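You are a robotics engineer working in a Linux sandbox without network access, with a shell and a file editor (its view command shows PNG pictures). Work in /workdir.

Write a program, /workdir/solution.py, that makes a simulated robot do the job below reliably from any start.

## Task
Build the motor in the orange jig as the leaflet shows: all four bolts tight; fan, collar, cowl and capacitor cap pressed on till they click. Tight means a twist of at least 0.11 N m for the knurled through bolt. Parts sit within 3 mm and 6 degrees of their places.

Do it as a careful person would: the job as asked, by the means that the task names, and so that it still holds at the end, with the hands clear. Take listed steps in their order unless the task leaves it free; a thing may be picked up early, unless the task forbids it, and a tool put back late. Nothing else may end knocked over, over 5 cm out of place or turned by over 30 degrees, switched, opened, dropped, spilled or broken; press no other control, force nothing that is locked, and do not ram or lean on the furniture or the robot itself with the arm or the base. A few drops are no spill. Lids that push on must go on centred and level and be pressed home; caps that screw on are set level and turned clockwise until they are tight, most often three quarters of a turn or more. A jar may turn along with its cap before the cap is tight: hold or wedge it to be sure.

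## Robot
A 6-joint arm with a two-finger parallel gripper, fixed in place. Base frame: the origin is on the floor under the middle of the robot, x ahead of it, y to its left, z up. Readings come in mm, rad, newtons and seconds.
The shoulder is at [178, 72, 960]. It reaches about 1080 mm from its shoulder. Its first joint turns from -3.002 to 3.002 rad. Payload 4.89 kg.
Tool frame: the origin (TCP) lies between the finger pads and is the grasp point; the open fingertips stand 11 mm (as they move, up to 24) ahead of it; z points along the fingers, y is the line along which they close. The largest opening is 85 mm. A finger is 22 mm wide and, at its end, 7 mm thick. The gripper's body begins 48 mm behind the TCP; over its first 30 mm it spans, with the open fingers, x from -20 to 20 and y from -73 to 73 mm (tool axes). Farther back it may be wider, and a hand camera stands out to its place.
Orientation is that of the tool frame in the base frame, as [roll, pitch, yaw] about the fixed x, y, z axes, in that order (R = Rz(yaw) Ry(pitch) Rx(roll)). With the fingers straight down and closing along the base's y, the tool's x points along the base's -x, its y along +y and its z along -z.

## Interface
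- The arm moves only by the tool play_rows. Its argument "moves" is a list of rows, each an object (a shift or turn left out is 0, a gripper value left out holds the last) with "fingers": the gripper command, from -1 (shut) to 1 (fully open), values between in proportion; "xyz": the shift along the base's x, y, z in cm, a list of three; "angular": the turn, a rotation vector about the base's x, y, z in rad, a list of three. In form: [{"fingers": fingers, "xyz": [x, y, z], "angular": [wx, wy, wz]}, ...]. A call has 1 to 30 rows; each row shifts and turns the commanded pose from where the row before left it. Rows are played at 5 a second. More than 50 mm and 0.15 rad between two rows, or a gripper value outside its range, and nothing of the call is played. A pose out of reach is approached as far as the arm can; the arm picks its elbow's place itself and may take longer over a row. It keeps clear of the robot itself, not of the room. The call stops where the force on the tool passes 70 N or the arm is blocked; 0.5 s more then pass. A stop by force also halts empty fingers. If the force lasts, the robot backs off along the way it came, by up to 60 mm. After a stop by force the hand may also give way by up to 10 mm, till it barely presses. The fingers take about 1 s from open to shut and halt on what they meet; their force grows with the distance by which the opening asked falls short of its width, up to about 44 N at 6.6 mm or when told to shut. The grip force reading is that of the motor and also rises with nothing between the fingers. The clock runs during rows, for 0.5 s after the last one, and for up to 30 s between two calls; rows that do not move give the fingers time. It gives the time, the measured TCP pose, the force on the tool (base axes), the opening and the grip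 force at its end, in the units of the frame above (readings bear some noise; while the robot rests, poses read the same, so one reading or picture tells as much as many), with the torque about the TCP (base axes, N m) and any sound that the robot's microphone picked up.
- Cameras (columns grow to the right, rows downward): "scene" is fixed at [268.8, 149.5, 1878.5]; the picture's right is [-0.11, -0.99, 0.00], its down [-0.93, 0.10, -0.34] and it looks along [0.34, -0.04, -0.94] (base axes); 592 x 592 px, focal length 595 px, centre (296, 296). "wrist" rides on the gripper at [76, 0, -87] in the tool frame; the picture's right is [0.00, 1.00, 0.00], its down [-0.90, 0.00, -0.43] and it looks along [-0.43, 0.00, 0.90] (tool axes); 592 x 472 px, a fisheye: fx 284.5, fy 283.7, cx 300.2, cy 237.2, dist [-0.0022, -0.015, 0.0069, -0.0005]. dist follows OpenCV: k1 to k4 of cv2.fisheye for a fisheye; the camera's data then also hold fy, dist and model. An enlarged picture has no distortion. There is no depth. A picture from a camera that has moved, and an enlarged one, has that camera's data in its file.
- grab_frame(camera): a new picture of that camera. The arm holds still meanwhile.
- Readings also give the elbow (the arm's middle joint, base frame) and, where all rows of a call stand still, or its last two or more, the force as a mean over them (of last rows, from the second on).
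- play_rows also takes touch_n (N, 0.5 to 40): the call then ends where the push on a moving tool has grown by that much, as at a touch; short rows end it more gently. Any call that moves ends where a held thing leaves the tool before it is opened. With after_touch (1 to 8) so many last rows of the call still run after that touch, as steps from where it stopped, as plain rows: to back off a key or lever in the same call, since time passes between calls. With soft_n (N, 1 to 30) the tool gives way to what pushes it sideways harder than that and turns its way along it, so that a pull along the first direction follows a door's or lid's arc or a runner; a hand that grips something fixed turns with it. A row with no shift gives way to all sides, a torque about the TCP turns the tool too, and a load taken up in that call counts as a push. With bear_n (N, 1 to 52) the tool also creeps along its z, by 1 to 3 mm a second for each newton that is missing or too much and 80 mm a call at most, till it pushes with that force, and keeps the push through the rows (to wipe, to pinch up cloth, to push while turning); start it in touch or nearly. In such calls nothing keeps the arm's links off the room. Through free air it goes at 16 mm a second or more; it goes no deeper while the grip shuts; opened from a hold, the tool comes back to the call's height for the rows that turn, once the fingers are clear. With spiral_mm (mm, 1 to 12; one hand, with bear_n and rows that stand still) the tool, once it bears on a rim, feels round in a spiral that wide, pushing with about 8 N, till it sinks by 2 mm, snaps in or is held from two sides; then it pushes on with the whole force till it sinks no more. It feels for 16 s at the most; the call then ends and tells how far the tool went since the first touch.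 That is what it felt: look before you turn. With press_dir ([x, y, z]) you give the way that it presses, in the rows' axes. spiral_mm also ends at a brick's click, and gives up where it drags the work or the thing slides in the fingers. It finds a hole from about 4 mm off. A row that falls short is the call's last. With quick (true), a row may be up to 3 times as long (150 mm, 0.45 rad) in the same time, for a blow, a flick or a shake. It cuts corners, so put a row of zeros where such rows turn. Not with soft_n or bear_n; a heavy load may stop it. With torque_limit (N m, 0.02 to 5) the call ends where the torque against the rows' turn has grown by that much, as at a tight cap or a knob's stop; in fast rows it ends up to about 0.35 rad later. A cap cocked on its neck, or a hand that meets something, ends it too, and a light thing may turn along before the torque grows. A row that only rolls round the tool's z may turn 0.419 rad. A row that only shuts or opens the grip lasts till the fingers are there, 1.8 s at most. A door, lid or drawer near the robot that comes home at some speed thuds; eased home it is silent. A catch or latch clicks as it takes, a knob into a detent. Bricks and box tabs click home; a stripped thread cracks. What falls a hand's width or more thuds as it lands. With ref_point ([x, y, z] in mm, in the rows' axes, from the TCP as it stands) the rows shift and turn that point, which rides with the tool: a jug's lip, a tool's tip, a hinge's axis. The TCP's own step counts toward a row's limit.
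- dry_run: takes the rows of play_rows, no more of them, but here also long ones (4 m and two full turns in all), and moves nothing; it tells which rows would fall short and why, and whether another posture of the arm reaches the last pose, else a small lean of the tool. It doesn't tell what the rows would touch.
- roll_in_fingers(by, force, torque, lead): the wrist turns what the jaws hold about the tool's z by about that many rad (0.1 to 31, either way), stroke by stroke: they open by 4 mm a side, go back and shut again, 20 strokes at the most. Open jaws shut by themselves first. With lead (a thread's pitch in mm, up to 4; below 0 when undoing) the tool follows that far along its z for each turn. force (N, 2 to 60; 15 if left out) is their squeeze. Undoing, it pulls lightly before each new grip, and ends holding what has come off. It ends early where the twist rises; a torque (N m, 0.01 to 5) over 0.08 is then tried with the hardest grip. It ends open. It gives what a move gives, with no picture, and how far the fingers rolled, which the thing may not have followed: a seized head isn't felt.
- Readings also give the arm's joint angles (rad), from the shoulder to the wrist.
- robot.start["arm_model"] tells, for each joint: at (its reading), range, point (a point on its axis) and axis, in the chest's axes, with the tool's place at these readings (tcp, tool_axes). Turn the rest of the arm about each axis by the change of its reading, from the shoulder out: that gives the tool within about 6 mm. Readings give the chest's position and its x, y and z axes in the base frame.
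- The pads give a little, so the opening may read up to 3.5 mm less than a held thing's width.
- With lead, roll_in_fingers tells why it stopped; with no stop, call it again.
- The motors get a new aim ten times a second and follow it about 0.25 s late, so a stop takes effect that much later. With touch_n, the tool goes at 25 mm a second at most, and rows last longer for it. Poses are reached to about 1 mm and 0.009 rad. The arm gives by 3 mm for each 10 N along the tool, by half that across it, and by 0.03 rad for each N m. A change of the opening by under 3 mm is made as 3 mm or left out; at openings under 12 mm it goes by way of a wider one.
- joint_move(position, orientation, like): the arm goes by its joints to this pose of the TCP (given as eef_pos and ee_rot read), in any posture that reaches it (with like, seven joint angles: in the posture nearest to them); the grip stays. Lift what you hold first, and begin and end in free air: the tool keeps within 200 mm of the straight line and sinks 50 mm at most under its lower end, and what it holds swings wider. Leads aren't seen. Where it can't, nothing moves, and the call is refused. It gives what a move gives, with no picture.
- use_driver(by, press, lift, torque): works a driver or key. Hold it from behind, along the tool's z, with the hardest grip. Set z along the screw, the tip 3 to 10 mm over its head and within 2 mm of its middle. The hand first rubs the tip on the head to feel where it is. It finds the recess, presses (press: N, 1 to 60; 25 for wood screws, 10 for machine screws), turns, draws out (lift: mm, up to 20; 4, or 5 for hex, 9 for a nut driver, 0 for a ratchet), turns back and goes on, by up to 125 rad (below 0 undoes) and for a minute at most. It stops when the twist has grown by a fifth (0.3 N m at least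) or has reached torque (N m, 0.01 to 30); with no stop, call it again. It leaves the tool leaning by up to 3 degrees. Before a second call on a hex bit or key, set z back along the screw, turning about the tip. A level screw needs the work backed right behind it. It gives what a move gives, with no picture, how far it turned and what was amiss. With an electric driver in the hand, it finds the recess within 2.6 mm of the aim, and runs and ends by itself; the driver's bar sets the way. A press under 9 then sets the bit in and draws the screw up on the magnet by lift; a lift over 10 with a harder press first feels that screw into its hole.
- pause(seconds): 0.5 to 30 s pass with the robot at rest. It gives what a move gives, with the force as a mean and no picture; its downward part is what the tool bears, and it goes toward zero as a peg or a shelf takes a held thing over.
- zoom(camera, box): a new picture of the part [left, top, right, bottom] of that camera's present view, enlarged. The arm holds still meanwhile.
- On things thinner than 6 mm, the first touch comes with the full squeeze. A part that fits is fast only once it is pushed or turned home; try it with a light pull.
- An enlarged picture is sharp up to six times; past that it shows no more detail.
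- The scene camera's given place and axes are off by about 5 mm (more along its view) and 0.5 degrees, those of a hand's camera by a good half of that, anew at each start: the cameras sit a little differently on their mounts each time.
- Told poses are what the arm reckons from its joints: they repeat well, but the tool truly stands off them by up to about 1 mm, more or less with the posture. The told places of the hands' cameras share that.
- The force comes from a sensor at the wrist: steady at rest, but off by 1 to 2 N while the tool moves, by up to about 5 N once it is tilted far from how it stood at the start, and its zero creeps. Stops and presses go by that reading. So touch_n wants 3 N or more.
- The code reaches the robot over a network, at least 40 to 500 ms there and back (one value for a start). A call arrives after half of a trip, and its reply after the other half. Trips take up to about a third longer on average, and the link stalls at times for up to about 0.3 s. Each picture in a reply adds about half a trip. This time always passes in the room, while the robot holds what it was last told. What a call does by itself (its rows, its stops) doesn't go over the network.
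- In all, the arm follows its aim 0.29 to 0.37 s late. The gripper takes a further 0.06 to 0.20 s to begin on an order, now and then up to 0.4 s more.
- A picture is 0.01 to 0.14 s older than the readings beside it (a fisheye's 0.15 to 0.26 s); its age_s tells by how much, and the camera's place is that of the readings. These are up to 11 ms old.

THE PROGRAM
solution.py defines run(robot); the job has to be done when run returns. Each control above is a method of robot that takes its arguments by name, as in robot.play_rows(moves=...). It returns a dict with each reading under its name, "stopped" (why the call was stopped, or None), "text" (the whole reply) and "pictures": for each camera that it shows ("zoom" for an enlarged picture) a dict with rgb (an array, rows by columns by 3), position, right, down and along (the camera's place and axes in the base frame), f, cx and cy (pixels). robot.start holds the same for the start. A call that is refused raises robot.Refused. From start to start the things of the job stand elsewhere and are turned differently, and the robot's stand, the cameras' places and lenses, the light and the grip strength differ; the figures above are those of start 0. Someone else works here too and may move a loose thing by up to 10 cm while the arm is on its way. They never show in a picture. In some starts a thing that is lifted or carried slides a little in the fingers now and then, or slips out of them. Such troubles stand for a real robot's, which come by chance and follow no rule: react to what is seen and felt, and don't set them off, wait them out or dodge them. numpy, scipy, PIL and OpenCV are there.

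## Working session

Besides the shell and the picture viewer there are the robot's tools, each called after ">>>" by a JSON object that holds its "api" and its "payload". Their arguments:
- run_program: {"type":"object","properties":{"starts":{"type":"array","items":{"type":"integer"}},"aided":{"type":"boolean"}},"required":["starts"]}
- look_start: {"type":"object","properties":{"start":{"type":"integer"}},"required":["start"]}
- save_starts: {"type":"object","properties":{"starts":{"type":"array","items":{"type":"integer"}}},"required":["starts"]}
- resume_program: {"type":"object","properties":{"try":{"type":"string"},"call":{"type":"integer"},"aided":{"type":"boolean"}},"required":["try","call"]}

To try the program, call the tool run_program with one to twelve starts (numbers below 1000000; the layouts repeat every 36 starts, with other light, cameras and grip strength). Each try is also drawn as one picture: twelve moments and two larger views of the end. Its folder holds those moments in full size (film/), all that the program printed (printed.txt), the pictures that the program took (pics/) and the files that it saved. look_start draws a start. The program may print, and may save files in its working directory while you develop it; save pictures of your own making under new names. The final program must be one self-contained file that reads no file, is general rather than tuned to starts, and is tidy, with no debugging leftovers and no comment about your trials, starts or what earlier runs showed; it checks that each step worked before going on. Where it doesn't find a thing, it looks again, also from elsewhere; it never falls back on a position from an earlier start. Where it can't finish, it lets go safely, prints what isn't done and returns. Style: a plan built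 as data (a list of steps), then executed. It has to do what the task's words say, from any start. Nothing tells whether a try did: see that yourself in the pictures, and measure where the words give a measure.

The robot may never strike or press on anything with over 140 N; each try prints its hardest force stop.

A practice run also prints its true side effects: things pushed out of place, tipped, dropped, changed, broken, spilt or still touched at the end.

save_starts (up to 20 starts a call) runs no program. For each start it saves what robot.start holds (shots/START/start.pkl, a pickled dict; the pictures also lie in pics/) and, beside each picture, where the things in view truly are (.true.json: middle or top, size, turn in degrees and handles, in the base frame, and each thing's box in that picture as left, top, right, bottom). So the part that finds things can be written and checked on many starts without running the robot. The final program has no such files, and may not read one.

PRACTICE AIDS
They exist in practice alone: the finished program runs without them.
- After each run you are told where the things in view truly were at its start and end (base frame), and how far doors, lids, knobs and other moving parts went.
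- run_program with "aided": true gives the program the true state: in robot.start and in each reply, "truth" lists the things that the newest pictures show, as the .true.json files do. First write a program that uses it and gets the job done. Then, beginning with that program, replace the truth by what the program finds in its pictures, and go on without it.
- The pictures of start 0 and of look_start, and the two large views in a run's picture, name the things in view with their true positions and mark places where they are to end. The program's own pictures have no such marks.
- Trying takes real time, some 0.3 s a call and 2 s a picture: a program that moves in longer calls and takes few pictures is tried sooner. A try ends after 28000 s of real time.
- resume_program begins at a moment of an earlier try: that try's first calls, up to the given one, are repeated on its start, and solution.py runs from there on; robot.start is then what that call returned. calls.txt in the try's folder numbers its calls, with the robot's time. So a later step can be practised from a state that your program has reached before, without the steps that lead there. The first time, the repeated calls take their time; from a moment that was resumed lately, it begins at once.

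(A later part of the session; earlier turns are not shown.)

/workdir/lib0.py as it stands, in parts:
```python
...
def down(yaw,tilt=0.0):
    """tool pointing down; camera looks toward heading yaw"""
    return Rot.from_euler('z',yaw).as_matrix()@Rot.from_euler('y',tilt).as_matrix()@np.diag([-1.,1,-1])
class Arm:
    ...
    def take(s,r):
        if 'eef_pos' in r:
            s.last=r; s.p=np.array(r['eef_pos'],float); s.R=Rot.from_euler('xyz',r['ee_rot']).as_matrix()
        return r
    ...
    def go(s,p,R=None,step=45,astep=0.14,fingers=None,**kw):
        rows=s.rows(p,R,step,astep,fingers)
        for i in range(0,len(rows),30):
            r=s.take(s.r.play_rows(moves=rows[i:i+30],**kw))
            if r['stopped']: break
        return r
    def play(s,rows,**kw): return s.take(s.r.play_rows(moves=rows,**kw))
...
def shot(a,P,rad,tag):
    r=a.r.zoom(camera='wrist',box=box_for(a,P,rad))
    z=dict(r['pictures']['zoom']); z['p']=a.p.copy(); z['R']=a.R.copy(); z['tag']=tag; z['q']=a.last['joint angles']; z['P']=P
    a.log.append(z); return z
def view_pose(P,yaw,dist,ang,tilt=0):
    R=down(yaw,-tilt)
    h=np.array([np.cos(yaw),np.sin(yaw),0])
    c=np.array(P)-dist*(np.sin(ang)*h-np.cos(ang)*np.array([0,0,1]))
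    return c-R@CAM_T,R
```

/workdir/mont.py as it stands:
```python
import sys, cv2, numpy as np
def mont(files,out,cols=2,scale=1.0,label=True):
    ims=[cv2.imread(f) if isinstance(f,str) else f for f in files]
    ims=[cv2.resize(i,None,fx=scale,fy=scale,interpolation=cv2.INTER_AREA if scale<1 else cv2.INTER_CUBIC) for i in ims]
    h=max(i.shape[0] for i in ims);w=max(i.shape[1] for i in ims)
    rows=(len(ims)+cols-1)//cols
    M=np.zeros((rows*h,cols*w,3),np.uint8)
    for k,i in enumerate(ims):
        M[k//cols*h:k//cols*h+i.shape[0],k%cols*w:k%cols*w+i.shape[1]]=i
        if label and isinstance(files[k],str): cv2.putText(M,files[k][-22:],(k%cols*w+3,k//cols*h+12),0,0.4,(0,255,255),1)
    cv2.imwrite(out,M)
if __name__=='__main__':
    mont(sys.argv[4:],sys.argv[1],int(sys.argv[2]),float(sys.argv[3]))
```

View /tmp/a.png

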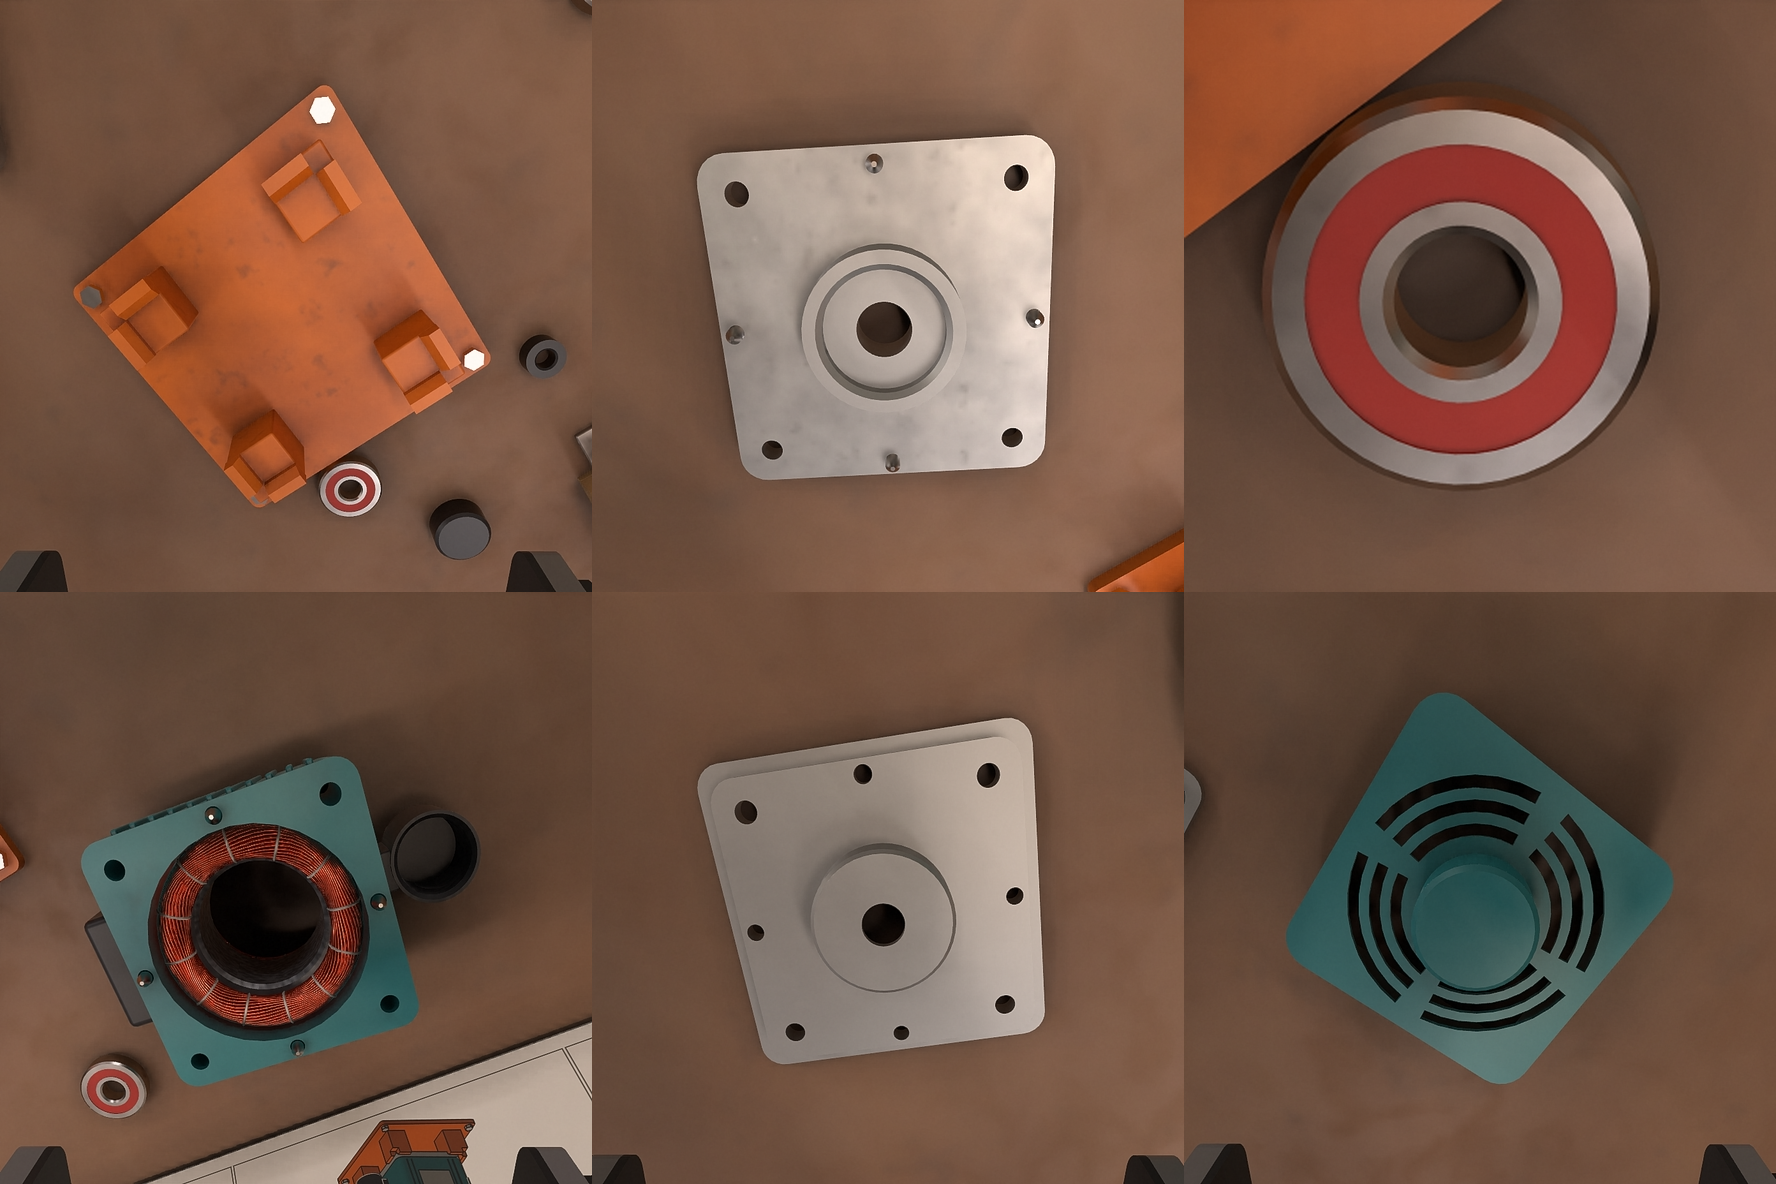

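View /tmp/b.png

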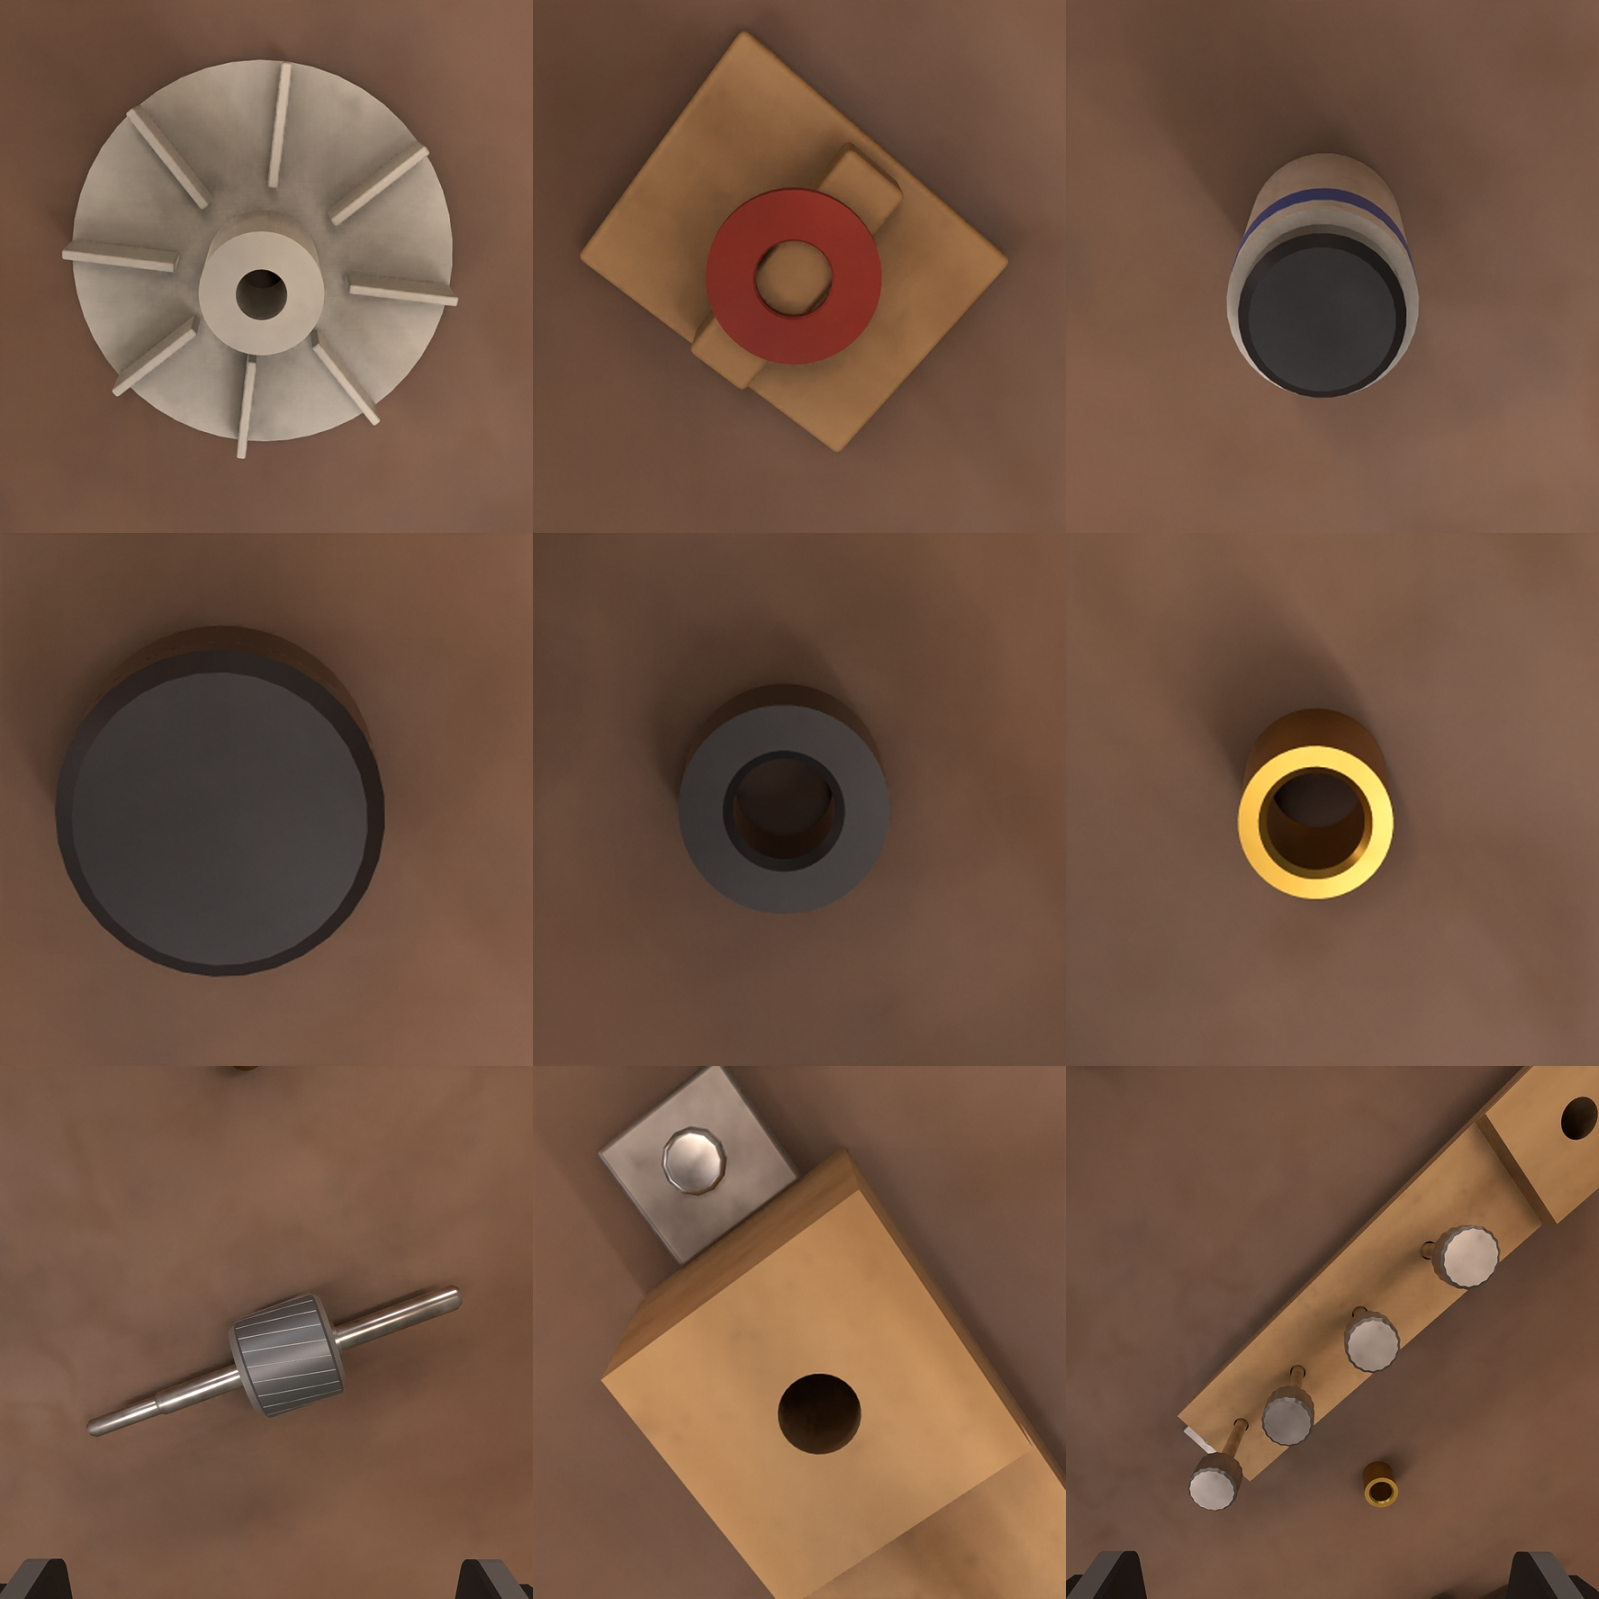

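```bash
cd /workdir; cat > geo.py <<'E'
import pickle,cv2,numpy as np
from scipy.spatial.transform import Rotation as Rot
from scipy.optimize import least_squares
from scipy.ndimage import map_coordinates, gaussian_filter
class Cam:
    def __init__(s,z,he=np.zeros(6)):
        s.z=z; s.f=z['f']; s.c=np.array([z['cx'],z['cy']])-0.5
        s.R0=np.array([z['right'],z['down'],z['along']]).T; u,_,vt=np.linalg.svd(s.R0); s.R0=u@vt; s.p0=np.array(z['position']); s.set(he)
        s.img=np.sqrt(z['rgb'].astype(np.float32)/255+0.01)
    def set(s,he):
        s.p=s.p0+s.R0@he[:3]; s.R=s.R0@Rot.from_rotvec(he[3:]).as_matrix(); return s
    def proj(s,P):
        v=(P-s.p)@s.R; return v[...,:2]/v[...,2:]*s.f+s.c
    def ray(s,u):
        u=np.asarray(u,float); return np.concatenate([(u-s.c)/s.f,np.ones(u.shape[:-1]+(1,))],-1)@s.R.T
    def back(s,u,z):
        d=s.ray(u); return s.p+d*((z-s.p[2])/d[...,2])[...,None]
    def rect(s,c,z,half,res,yaw=0):
        n=int(2*half/res); g=(np.arange(n)-(n-1)/2)*res; X,Y=np.meshgrid(g,-g)
        cs,sn=np.cos(yaw),np.sin(yaw)
        u=s.proj(np.stack([c[0]+cs*X-sn*Y,c[1]+sn*X+cs*Y,np.full_like(X,z)],-1)).astype(np.float32)
        return cv2.remap(s.z['rgb'],u[...,0],u[...,1],cv2.INTER_CUBIC)
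def samp(img,u):
    sh=u.shape[:-1]; u=u.reshape(-1,2)
    return np.stack([map_coordinates(img[...,k],[u[:,1],u[:,0]],order=1,mode='nearest') for k in range(img.shape[2])],-1).reshape(sh+(-1,))
def circ(x,y,z,r,n=72):
    a=np.arange(n)*2*np.pi/n; N=np.stack([np.cos(a),np.sin(a),0*a],1); return np.array([x,y,z])+r*N,N
def edge(cam,P,N,rng):
    u=cam.proj(P); T=np.cross([0,0,1.],N); t=cam.proj(P+0.01*T)-u; n=np.stack([t[:,1],-t[:,0]],1); n/=np.linalg.norm(n,axis=1,keepdims=True)
    s=np.arange(-rng-1,rng+1.01,0.5)
    pr=samp(cv2.GaussianBlur(cam.img,(0,0),0.8),u[:,None]+s[None,:,None]*n[:,None])
    g=np.linalg.norm(pr[:,2:]-pr[:,:-2],axis=-1); s=s[1:-1]
    k=np.clip((g*np.exp(-0.5*(s/rng)**2)).argmax(1),1,len(s)-2); i=np.arange(len(k))
    a,b,c=g[i,k-1],g[i,k],g[i,k+1]; d=np.clip(0.5*(a-c)/np.minimum(a-2*b+c,-1e-6),-1,1)
    return u+(s[k]+0.5*d)[:,None]*n,b
def search(cam,circs,span,step=0.25):
    im=cv2.GaussianBlur(cam.img,(0,0),1.5)
    g=np.arange(-span,span+.01,step); D=np.stack(list(np.meshgrid(g,g))+[np.zeros((len(g),)*2)],-1).reshape(-1,1,3)
    sc=0
    for c in circs:
        P,N=circ(*c,24); a=samp(im,cam.proj(P+D+0.3*N)); b=samp(im,cam.proj(P+D-0.3*N))
        sc=sc+np.sqrt(np.linalg.norm(a-b,axis=-1)).mean(1)
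    return D[sc.argmax(),0]
def fitc(cam,c,rngs=(5,3,2)):
    c=np.array(c,float)
    for rng in rngs:
        u,w=edge(cam,*circ(*c),rng); Q=cam.back(u,c[2])
        r=least_squares(lambda v:np.hypot(Q[:,0]-v[0],Q[:,1]-v[1])-v[2],c[[0,1,3]],loss='cauchy',f_scale=0.08)
        c[[0,1,3]]=r.x
    return c,u[np.abs(r.fun)<0.2],np.median(np.abs(r.fun))
E
python3 - <<'E'
from geo import *
L=pickle.load(open('geo0.pkl','rb'))
def holes(c,yaw,z,r,a=33):
    return [(c[0]+a*2**.5*np.cos(np.radians(yaw+45+90*k)),c[1]+a*2**.5*np.sin(np.radians(yaw+45+90*k)),z,r) for k in range(4)]
M={'bear':[(599,-10,749,11.8),(599,-10,749,7.7)],'washer':[(521,-300,756,12)],'cap':[(632,-62,754,12.2)],'collar':[(702,-5,749,8.5),(702,-5,749,4.9)],'sleeve':[(782,-226,759,8),(782,-226,759,5.9)],
 'fan':[(556,-172,762,10),(556,-172,762,4.1)],'capa':[(635,-345,795,9.3)],'front':holes((555,239),-123,748,2.7),'rear':holes((556,500),-27,748,2.7),'stator':holes((742,222),80,807,2.7),'rackhole':[(710,-85,785,5.6)]}
obs=[]
for i,z in enumerate(L):
    if z['tag'] not in M: continue
    cam=Cam(z); cs=M[z['tag']]
    d=search(cam,cs,7 if z['tag'] in('cap','rackhole') else 5)
    out=[]
    for k,c in enumerate(cs):
        c,u,e=fitc(cam,np.array(c)+[d[0],d[1],0,0]); out.append((np.round(c,2).tolist(),len(u),round(e,3)))
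        obs.append((i,(z['tag'],k),c,u))
    print(i,z['tag'],out[:2])
pickle.dump(obs,open('obs0.pkl','wb'))
E
```

```text
4 front [([564.28, 191.64, 748.0, 2.9], 72, np.float64(0.012)), ([601.07, 248.69, 748.0, 2.9], 72, np.float64(0.012))]
5 front [([563.97, 191.19, 748.0, 1.06], 44, np.float64(0.122)), ([601.52, 246.59, 748.0, 2.89], 72, np.float64(0.014))]
6 front [([566.49, 189.86, 748.0, 2.91], 72, np.float64(0.017)), ([603.45, 246.87, 748.0, 2.9], 72, np.float64(0.017))]
7 front [([566.41, 191.94, 748.0, 2.89], 72, np.float64(0.013)), ([603.13, 248.7, 748.0, 2.91], 72, np.float64(0.012))]
8 bear [([598.56, -9.74, 749.0, 12.13], 72, np.float64(0.012)), ([598.57, -9.74, 749.0, 7.87], 72, np.float64(0.007))]
9 bear [([598.65, -11.59, 749.0, 12.12], 72, np.float64(0.014)), ([598.64, -11.58, 749.0, 7.86], 72, np.float64(0.011))]
10 bear [([600.25, -11.82, 749.0, 12.06], 72, np.float64(0.026)), ([600.29, -11.82, 749.0, 7.87], 72, np.float64(0.017))]
11 bear [([600.78, -10.11, 749.0, 12.14], 72, np.float64(0.011)), ([600.79, -10.12, 749.0, 7.87], 72, np.float64(0.008))]
12 stator [([716.35, 259.4, 807.0, 1.95], 35, np.float64(0.206)), ([704.36, 194.41, 807.0, 2.73], 32, np.float64(0.28))]
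13 stator [([721.23, 259.38, 807.0, 3.28], 41, np.float64(0.174)), ([710.2, 193.2, 807.0, 1.8], 46, np.float64(0.128))]
14 stator [([710.0, 260.48, 807.0, 2.6], 36, np.float64(0.203)), ([697.77, 196.15, 807.0, 3.1], 42, np.float64(0.144))]
15 stator [([710.2, 261.34, 807.0, 3.37], 32, np.float64(0.305)), ([698.49, 197.07, 807.0, 3.33], 41, np.float64(0.17))]
16 rear [([600.61, 514.08, 748.0, 3.1], 72, np.float64(0.013)), ([540.63, 545.42, 748.0, 3.11], 72, np.float64(0.014))]
17 rear [([600.97, 512.33, 748.0, 3.09], 72, np.float64(0.021)), ([540.9, 543.72, 748.0, 3.09], 72, np.float64(0.018))]
18 rear [([603.36, 512.4, 748.0, 3.1], 72, np.float64(0.019)), ([543.08, 543.71, 748.0, 3.09], 72, np.float64(0.013))]
19 rear [([603.03, 514.48, 748.0, 3.11], 72, np.float64(0.013)), ([542.93, 545.95, 748.0, 3.11], 72, np.float64(0.02))]
24 fan [([555.66, -172.33, 762.0, 10.36], 71, np.float64(0.013)), ([555.65, -172.34, 762.0, 4.22], 72, np.float64(0.007))]
25 fan [([555.49, -173.95, 762.0, 10.36], 72, np.float64(0.01)), ([555.5, -173.95, 762.0, 4.22], 72, np.float64(0.008))]
26 fan [([557.34, -174.03, 762.0, 10.36], 68, np.float64(0.012)), ([557.33, -174.03, 762.0, 4.22], 72, np.float64(0.007))]
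27 fan [([557.56, -172.62, 762.0, 10.36], 72, np.float64(0.011)), ([557.55, -172.62, 762.0, 4.22], 72, np.float64(0.007))]
28 washer [([521.02, -300.19, 756.0, 12.54], 71, np.float64(0.055))]
29 washer [([520.88, -301.54, 756.0, 12.43], 71, np.float64(0.014))]
30 washer [([522.49, -302.13, 756.0, 12.55], 72, np.float64(0.058))]
31 washer [([522.96, -300.37, 756.0, 12.42], 72, np.float64(0.012))]
32 capa [([634.17, -345.1, 795.0, 9.51], 72, np.float64(0.013))]
33 capa [([634.5, -347.0, 795.0, 9.52], 72, np.float64(0.013))]
34 capa [([636.05, -347.01, 795.0, 9.49], 72, np.float64(0.012))]
35 capa [([636.33, -345.18, 795.0, 9.5], 72, np.float64(0.011))]
36 cap [([629.48, -60.43, 754.0, 12.42], 72, np.float64(0.018))]
37 cap [([629.77, -61.95, 754.0, 12.41], 72, np.float64(0.019))]
38 cap [([631.37, -62.11, 754.0, 12.42], 72, np.float64(0.018))]
39 cap [([631.73, -60.54, 754.0, 12.41], 72, np.float64(0.016))]
40 collar [([701.47, -5.26, 749.0, 8.78], 72, np.float64(0.007)), ([701.47, -5.26, 749.0, 5.07], 72, np.float64(0.006))]
41 collar [([701.76, -7.02, 749.0, 8.8], 72, np.float64(0.007)), ([701.77, -7.02, 749.0, 5.08], 72, np.float64(0.006))]
42 collar [([703.43, -7.21, 749.0, 8.79], 72, np.float64(0.011)), ([703.44, -7.21, 749.0, 5.08], 72, np.float64(0.005))]
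43 collar [([703.51, -5.33, 749.0, 8.78], 72, np.float64(0.009)), ([703.5, -5.33, 749.0, 5.07], 72, np.float64(0.006))]
44 sleeve [([781.55, -226.47, 759.0, 8.25], 72, np.float64(0.008)), ([781.54, -226.47, 759.0, 6.06], 72, np.float64(0.008))]
45 sleeve [([782.17, -228.36, 759.0, 8.24], 72, np.float64(0.01)), ([782.18, -228.36, 759.0, 6.06], 72, np.float64(0.006))]
46 sleeve [([783.98, -227.93, 759.0, 8.23], 72, np.float64(0.009)), ([783.99, -227.93, 759.0, 6.06], 72, np.float64(0.009))]
47 sleeve [([783.76, -225.83, 759.0, 8.23], 72, np.float64(0.007)), ([783.76, -225.84, 759.0, 6.06], 72, np.float64(0.008))]
52 rackhole [([709.02, -91.86, 785.0, 5.42], 50, np.float64(0.14))]
53 rackhole [([711.0, -92.1, 785.0, 5.56], 53, np.float64(0.108))]
54 rackhole [([712.62, -93.32, 785.0, 5.75], 72, np.float64(0.009))]
55 rackhole [([710.44, -91.03, 785.0, 5.75], 72, np.float64(0.008))]
```

```bash
cd /workdir; cat > ba0.py <<'E'
from geo import *
L=pickle.load(open('geo0.pkl','rb')); obs=pickle.load(open('obs0.pkl','rb'))
obs=[o for o in obs if len(o[3])>=68 and o[1][0] not in('stator','rackhole','washer')]
keys=sorted({o[1] for o in obs}); cams={i:Cam(L[i]) for i in {o[0] for o in obs}}
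x0=np.r_[np.zeros(6),np.concatenate([next(o[2] for o in obs if o[1]==k) for k in keys])]
def res(x,per=False):
    he=x[:6]*[1,1,1,.01,.01,.01]; out=[]
    for c in cams.values(): c.set(he)
    for i,k,_,u in obs:
        c=x[6+4*keys.index(k):][:4]; Q=cams[i].back(u[::4],c[2]); d=Q[:,:2]-c[:2]; r=np.linalg.norm(d,axis=1); out.append(r-c[3])
        if per and k[1]==0: print(i,k,np.round(np.linalg.lstsq(np.c_[d/r[:,None],np.ones(len(r))],r-c[3],rcond=None)[0],3))
    return np.r_[np.concatenate(out),10*(x[6+4*keys.index(('collar',0))+2]-749), 0.3*(x[6+4*keys.index(('collar',0))+3]-8.5)]
r=least_squares(res,x0)
print(r.x[:6]); res(r.x,True)
for j,k in enumerate(keys): print(k,np.round(r.x[6+4*j:][:4],2))
np.save('he0.npy',r.x[:6]*[1,1,1,.01,.01,.01])
E
python3 ba0.py
```

```text
[ 0.76820331  2.19319332 -5.32227488  0.6266463   0.17080408  0.88322508]
4 ('front', 0) [ 0.075  0.009 -0.006]
6 ('front', 0) [ 0.005 -0.086  0.002]
7 ('front', 0) [-0.08   0.077 -0.001]
8 ('bear', 0) [-0.063  0.053  0.012]
9 ('bear', 0) [ 0.078 -0.05   0.003]
10 ('bear', 0) [-0.07   0.016 -0.043]
11 ('bear', 0) [ 0.055 -0.018  0.027]
16 ('rear', 0) [-0.063 -0.049  0.009]
17 ('rear', 0) [-0.086  0.115 -0.015]
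18 ('rear', 0) [ 0.138 -0.139 -0.015]
19 ('rear', 0) [0.012 0.073 0.01 ]
24 ('fan', 0) [ 0.052 -0.017 -0.006]
25 ('fan', 0) [-0.069  0.006  0.007]
26 ('fan', 0) [ 0.07   0.116 -0.004]
27 ('fan', 0) [-0.054 -0.101 -0.003]
32 ('capa', 0) [-0.097  0.153  0.003]
33 ('capa', 0) [ 0.105 -0.116  0.014]
34 ('capa', 0) [-0.071 -0.131 -0.019]
35 ('capa', 0) [ 0.063  0.094 -0.003]
36 ('cap', 0) [-0.107 -0.047  0.005]
37 ('cap', 0) [ 0.098  0.087 -0.008]
38 ('cap', 0) [-0.05   0.031  0.011]
39 ('cap', 0) [ 0.059 -0.071 -0.01 ]
40 ('collar', 0) [ 0.005  0.057 -0.008]
41 ('collar', 0) [0.096 0.056 0.01 ]
42 ('collar', 0) [ 0.027 -0.127  0.006]
43 ('collar', 0) [-0.129  0.014 -0.008]
44 ('sleeve', 0) [ 0.079 -0.     0.013]
45 ('sleeve', 0) [ 0.089 -0.007  0.001]
46 ('sleeve', 0) [-0.096 -0.045 -0.002]
47 ('sleeve', 0) [-0.073  0.052 -0.014]
('bear', 0) [599.58 -10.71 748.52  12.57]
('bear', 1) [599.6  -10.72 748.51   8.16]
('cap', 0) [630.54 -61.09 754.24  12.83]
('capa', 0) [ 635.26 -345.97  795.95    9.78]
('collar', 0) [702.55  -6.11 749.     9.07]
('collar', 1) [702.55  -6.11 749.05   5.24]
('fan', 0) [ 556.52 -173.15  762.1    10.73]
('fan', 1) [ 556.52 -173.14  762.16    4.37]
('front', 0) [565.35 189.44 747.7    2.99]
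('front', 1) [603.72 247.74 747.79   2.99]
('front', 2) [545.43 286.1  747.54   3.  ]
('front', 3) [506.98 227.79 747.59   3.  ]
('rear', 0) [603.38 513.47 747.86   3.19]
('rear', 1) [541.82 546.26 747.76   3.19]
('rear', 2) [509.   484.68 747.77   3.19]
('rear', 3) [570.6  451.88 747.9    3.18]
('sleeve', 0) [ 782.85 -227.03  759.48    8.43]
('sleeve', 1) [ 782.85 -227.03  759.49    6.2 ]
```

```bash
cd /workdir; cat > solution.py <<'E'
import sys,os; sys.path.insert(0,'/workdir')
from lib0 import *
def run(robot):
    a=Arm(robot)
    things={'jig':([622,70,760],85,230,0),'front':([555,239,752],60,215,0),'bear':([599,-10,745],22,215,0.5),'stator':([742,222,780],75,230,0.3),'stator2':([742,222,780],75,230,-1.1),'rear':([556,500,750],64,215,0),
     'cowl':([712,501,770],70,215,0),'fan':([556,-172,752],40,215,0),'washer':([521,-300,750],35,215,0),'capa':([635,-345,768],36,200,0),'cap':([631,-61,748],22,215,0),'collar':([702,-5,745],20,230,0.4),
     'sleeve':([782,-226,750],22,250,1.2),'rotor':([881,-272,760],90,220,-0.6),'rackhole':([710,-92,770],45,215,0),'bolts':([710,-194,800],70,200,0)}
    for n,(P,rad,dist,yaw) in things.items():
        for ang,tilt in ((0.95,0.5),) + (((-0.1,0),(0.5,0)) if n in('bear','fan','collar','rear','front','cap') else ()):
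            p,R=view_pose(P,yaw,dist if tilt else 190,ang,tilt)
            a.go([a.p[0],a.p[1],920]); a.go([p[0],p[1],920],R)
            a.go(p,R,step=40)
            a.take(robot.pause(seconds=0.5))
            shot(a,P,rad,n)
    pickle.dump(a.log,open('/workdir/geo1.pkl','wb'))
    a.go([620,-50,950],down(0))
    rng=np.random.default_rng(0)
    p0=a.p.copy(); c=np.zeros(3)
    for d in [(0.2,0,0)]*8+[(-0.2,0,0)]*8+[(0,0.2,0)]*8+[(0,-0.2,0)]*8+[(0,0,-.2)]*6+[(5,0,0),(-5,0,0),(0,5,0),(0,-5,0),(0,0,10),(0,0,-10),(0,0,-10),(0,0,10),(0,0,0),(0,0,0)]:
        c+=d; a.play([{'xyz':list(np.array(d)/10)}]); print(np.round(c,1),np.round(a.p-p0,1),np.round(a.p-p0-c,1),a.last['ee_rot'])
E
```

```text
(no output)
```

>>> {"api": "run_program", "payload": {"starts": [0]}}

```text
start 0: the program ran to its end; ended at 194 s after 189 calls; force stops 0; side effects: none; picture: runs/006_start0/film.png
truly, at the start (base frame, mm): front end shield middle [555.0, 239.0, 749.0], turned -123.0 degrees; ball bearing middle [782.0, 107.0, 744.0], turned 163.0 degrees; teal motor stator middle [742.0, 222.0, 777.0], turned 80.0 degrees; motor rotor middle [881.0, -272.0, 760.0], turned -8.0 degrees; brass spacer sleeve middle [782.0, -226.0, 749.0], turned -174.0 degrees; ball bearing middle [599.0, -10.0, 744.0], turned 15.0 degrees; red fibre washer middle [521.0, -300.0, 755.0], turned -75.0 degrees; rear end shield middle [556.0, 500.0, 750.0], turned -27.0 degrees; white run capacitor middle [635.0, -345.0, 767.0], turned -75.0 degrees; knurled through bolt middle [710.0, -146.0, 790.0], turned -90.0 degrees; knurled through bolt middle [710.0, -178.0, 790.0], turned -90.0 degrees; knurled through bolt middle [710.0, -210.0, 790.0], turned -90.0 degrees;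 knurled through bolt middle [710.0, -242.0, 790.0], turned -90.0 degrees; white cooling fan middle [556.0, -172.0, 751.0], turned 92.0 degrees; black fan collar middle [702.0, -5.0, 744.0], turned 35.0 degrees; teal fan cowl middle [712.0, 501.0, 769.0], turned -25.0 degrees
truly, at the end (base frame, mm): front end shield middle [555.0, 239.0, 749.0], turned -123.0 degrees; ball bearing middle [782.0, 107.0, 744.0], turned 163.0 degrees; teal motor stator middle [742.0, 222.0, 777.0], turned 80.0 degrees; motor rotor middle [881.0, -272.0, 760.0], turned -8.0 degrees; brass spacer sleeve middle [782.0, -226.0, 749.0], turned -174.0 degrees; ball bearing middle [599.0, -10.0, 744.0], turned 15.0 degrees; red fibre washer middle [521.0, -300.0, 755.0], turned -75.0 degrees; rear end shield middle [556.0, 500.0, 750.0], turned -27.0 degrees; white run capacitor middle [635.0, -345.0, 767.0], turned -75.0 degrees; knurled through bolt middle [710.0, -146.0, 790.0], turned -90.0 degrees; knurled through bolt middle [710.0, -178.0, 790.0], turned -90.0 degrees; knurled through bolt middle [710.0, -210.0, 790.0], turned -90.0 degrees; knurled through bolt middle [710.0, -242.0, 790.0], turned -90.0 degrees; white cooling fan middle [556.0, -172.0, 751.0], turned 92.0 degrees; black fan collar middle [702.0, -5.0, 744.0], turned 35.0 degrees; teal fan cowl middle [712.0, 501.0, 769.0], turned -25.0 degrees
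4  0.1] [-3.14, 0.0, -3.14]
[0.6 0.  0. ] [ 1.   0.  -0.1] [ 0.4  0.  -0.1] [-3.14, 0.0, -3.14]
[0.4 0.  0. ] [ 1.   0.  -0.2] [ 0.6  0.  -0.2] [-3.14, 0.0, -3.14]
[0.2 0.  0. ] [ 0.9  0.  -0.2] [ 0.7  0.  -0.2] [-3.14, 0.0, -3.14]
[0. 0. 0.] [ 1.   0.  -0.1] [ 1.   0.  -0.1] [-3.14, 0.0, -3.14]
[0.  0.2 0. ] [ 1.   0.  -0.1] [ 1.  -0.2 -0.1] [-3.14, 0.0, -3.14]
[0.  0.4 0. ] [ 1.   0.  -0.1] [ 1.  -0.4 -0.1] [-3.14, 0.0, -3.14]
[0.  0.6 0. ] [ 1.   0.  -0.1] [ 1.  -0.6 -0.1] [-3.14, 0.0, -3.14]
[0.  0.8 0. ] [ 1.   0.  -0.2] [ 1.  -0.8 -0.2] [-3.14, 0.0, -3.14]
[0. 1. 0.] [ 1.   0.  -0.1] [ 1.  -1.  -0.1] [-3.14, 0.0, -3.14]
[0.  1.2 0. ] [1.1 0.8 0.1] [ 1.1 -0.4  0.1] [-3.14, 0.0, -3.14]
[0.  1.4 0. ] [1.2 0.8 0.1] [ 1.2 -0.6  0.1] [-3.14, 0.0, -3.14]
[0.  1.6 0. ] [1.2 0.8 0.1] [ 1.2 -0.8  0.1] [-3.14, 0.0, -3.14]
[0.  1.4 0. ] [1.2 0.8 0.1] [ 1.2 -0.6  0.1] [-3.14, 0.0, -3.14]
[0.  1.2 0. ] [1.2 0.8 0.1] [ 1.2 -0.4  0.1] [-3.14, 0.0, -3.14]
[0. 1. 0.] [1.1 0.8 0.1] [ 1.1 -0.2  0.1] [-3.14, 0.0, -3.14]
[0.  0.8 0. ] [ 0.8 -0.2  0.2] [ 0.8 -1.   0.2] [-3.14, 0.0, -3.14]
[0.  0.6 0. ] [ 0.8 -0.2  0.2] [ 0.8 -0.8  0.2] [-3.14, 0.0, -3.14]
[0.  0.4 0. ] [ 0.8 -0.2  0.2] [ 0.8 -0.6  0.2] [-3.14, 0.0, -3.14]
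[0.  0.2 0. ] [ 0.8 -0.2  0.2] [ 0.8 -0.4  0.2] [-3.14, 0.0, -3.14]
[0. 0. 0.] [ 0.8 -0.2  0.2] [ 0.8 -0.2  0.2] [-3.14, 0.0, -3.14]
[ 0.   0.  -0.2] [ 0.8 -0.2  0.2] [ 0.8 -0.2  0.4] [-3.14, 0.0, -3.14]
[ 0.   0.  -0.4] [ 1.2 -0.1 -1. ] [ 1.2 -0.1 -0.6] [-3.14, 0.0, -3.14]
[ 0.   0.  -0.6] [ 1.1 -0.1 -0.9] [ 1.1 -0.1 -0.3] [-3.14, 0.0, -3.14]
[ 0.   0.  -0.8] [ 1.1 -0.1 -0.9] [ 1.1 -0.1 -0.1] [-3.14, 0.0, -3.14]
[ 0.  0. -1.] [ 1.1 -0.1 -0.9] [ 1.1 -0.1  0.1] [-3.14, 0.0, -3.14]
[ 0.   0.  -1.2] [ 1.1 -0.1 -0.9] [ 1.1 -0.1  0.3] [-3.14, 0.0, -3.14]
[ 5.   0.  -1.2] [ 5.7 -0.8 -2.2] [ 0.7 -0.8 -1. ] [-3.14, -0.002, -3.14]
[ 0.   0.  -1.2] [ 0.5  0.1 -1.6] [ 0.5  0.1 -0.4] [-3.14, 0.0, -3.14]
[ 0.   5.  -1.2] [ 1.   4.2 -1.8] [ 1.  -0.8 -0.6] [-3.14, 0.0, -3.14]
[ 0.   0.  -1.2] [ 0.4 -0.1 -1.7] [ 0.4 -0.1 -0.5] [-3.14, 0.0, -3.14]
[0.  0.  8.8] [ 0.4 -0.9  8.1] [ 0.4 -0.9 -0.7] [-3.14, 0.0, -3.14]
[ 0.   0.  -1.2] [ 0.6 -0.9 -1.3] [ 0.6 -0.9 -0.1] [-3.14, 0.0, -3.14]
[  0.    0.  -11.2] [  0.5  -1.  -11.5] [ 0.5 -1.  -0.3] [-3.14, -0.002, -3.14]
[ 0.   0.  -1.2] [ 0.2 -0.9 -1.9] [ 0.2 -0.9 -0.7] [-3.14, 0.0, -3.14]
[ 0.   0.  -1.2] [ 0.3 -0.9 -2.1] [ 0.3 -0.9 -0.9] [-3.14, 0.0, -3.14]
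[ 0.   0.  -1.2] [ 0.3 -0.9 -2.1] [ 0.3 -0.9 -0.9] [-3.14, 0.0, -3.14]
```

```bash
cd /workdir; python3 - <<'E'
import pickle,cv2,numpy as np
from mont import mont
L=pickle.load(open('geo1.pkl','rb'))
seen={};
for i,z in enumerate(L): seen.setdefault(z['tag'],i)
print(seen)
ims=[L[i]['rgb'][:,:,::-1].copy() for i in seen.values()]
mont(ims[:6],'/tmp/a.png',3,0.9)
mont(ims[6:],'/tmp/b.png',4,0.72)
E
```

```text
{'jig': 0, 'front': 1, 'bear': 4, 'stator': 7, 'stator2': 8, 'rear': 9, 'cowl': 12, 'fan': 13, 'washer': 16, 'capa': 17, 'cap': 18, 'collar': 21, 'sleeve': 24, 'rotor': 25, 'rackhole': 26, 'bolts': 27}
```

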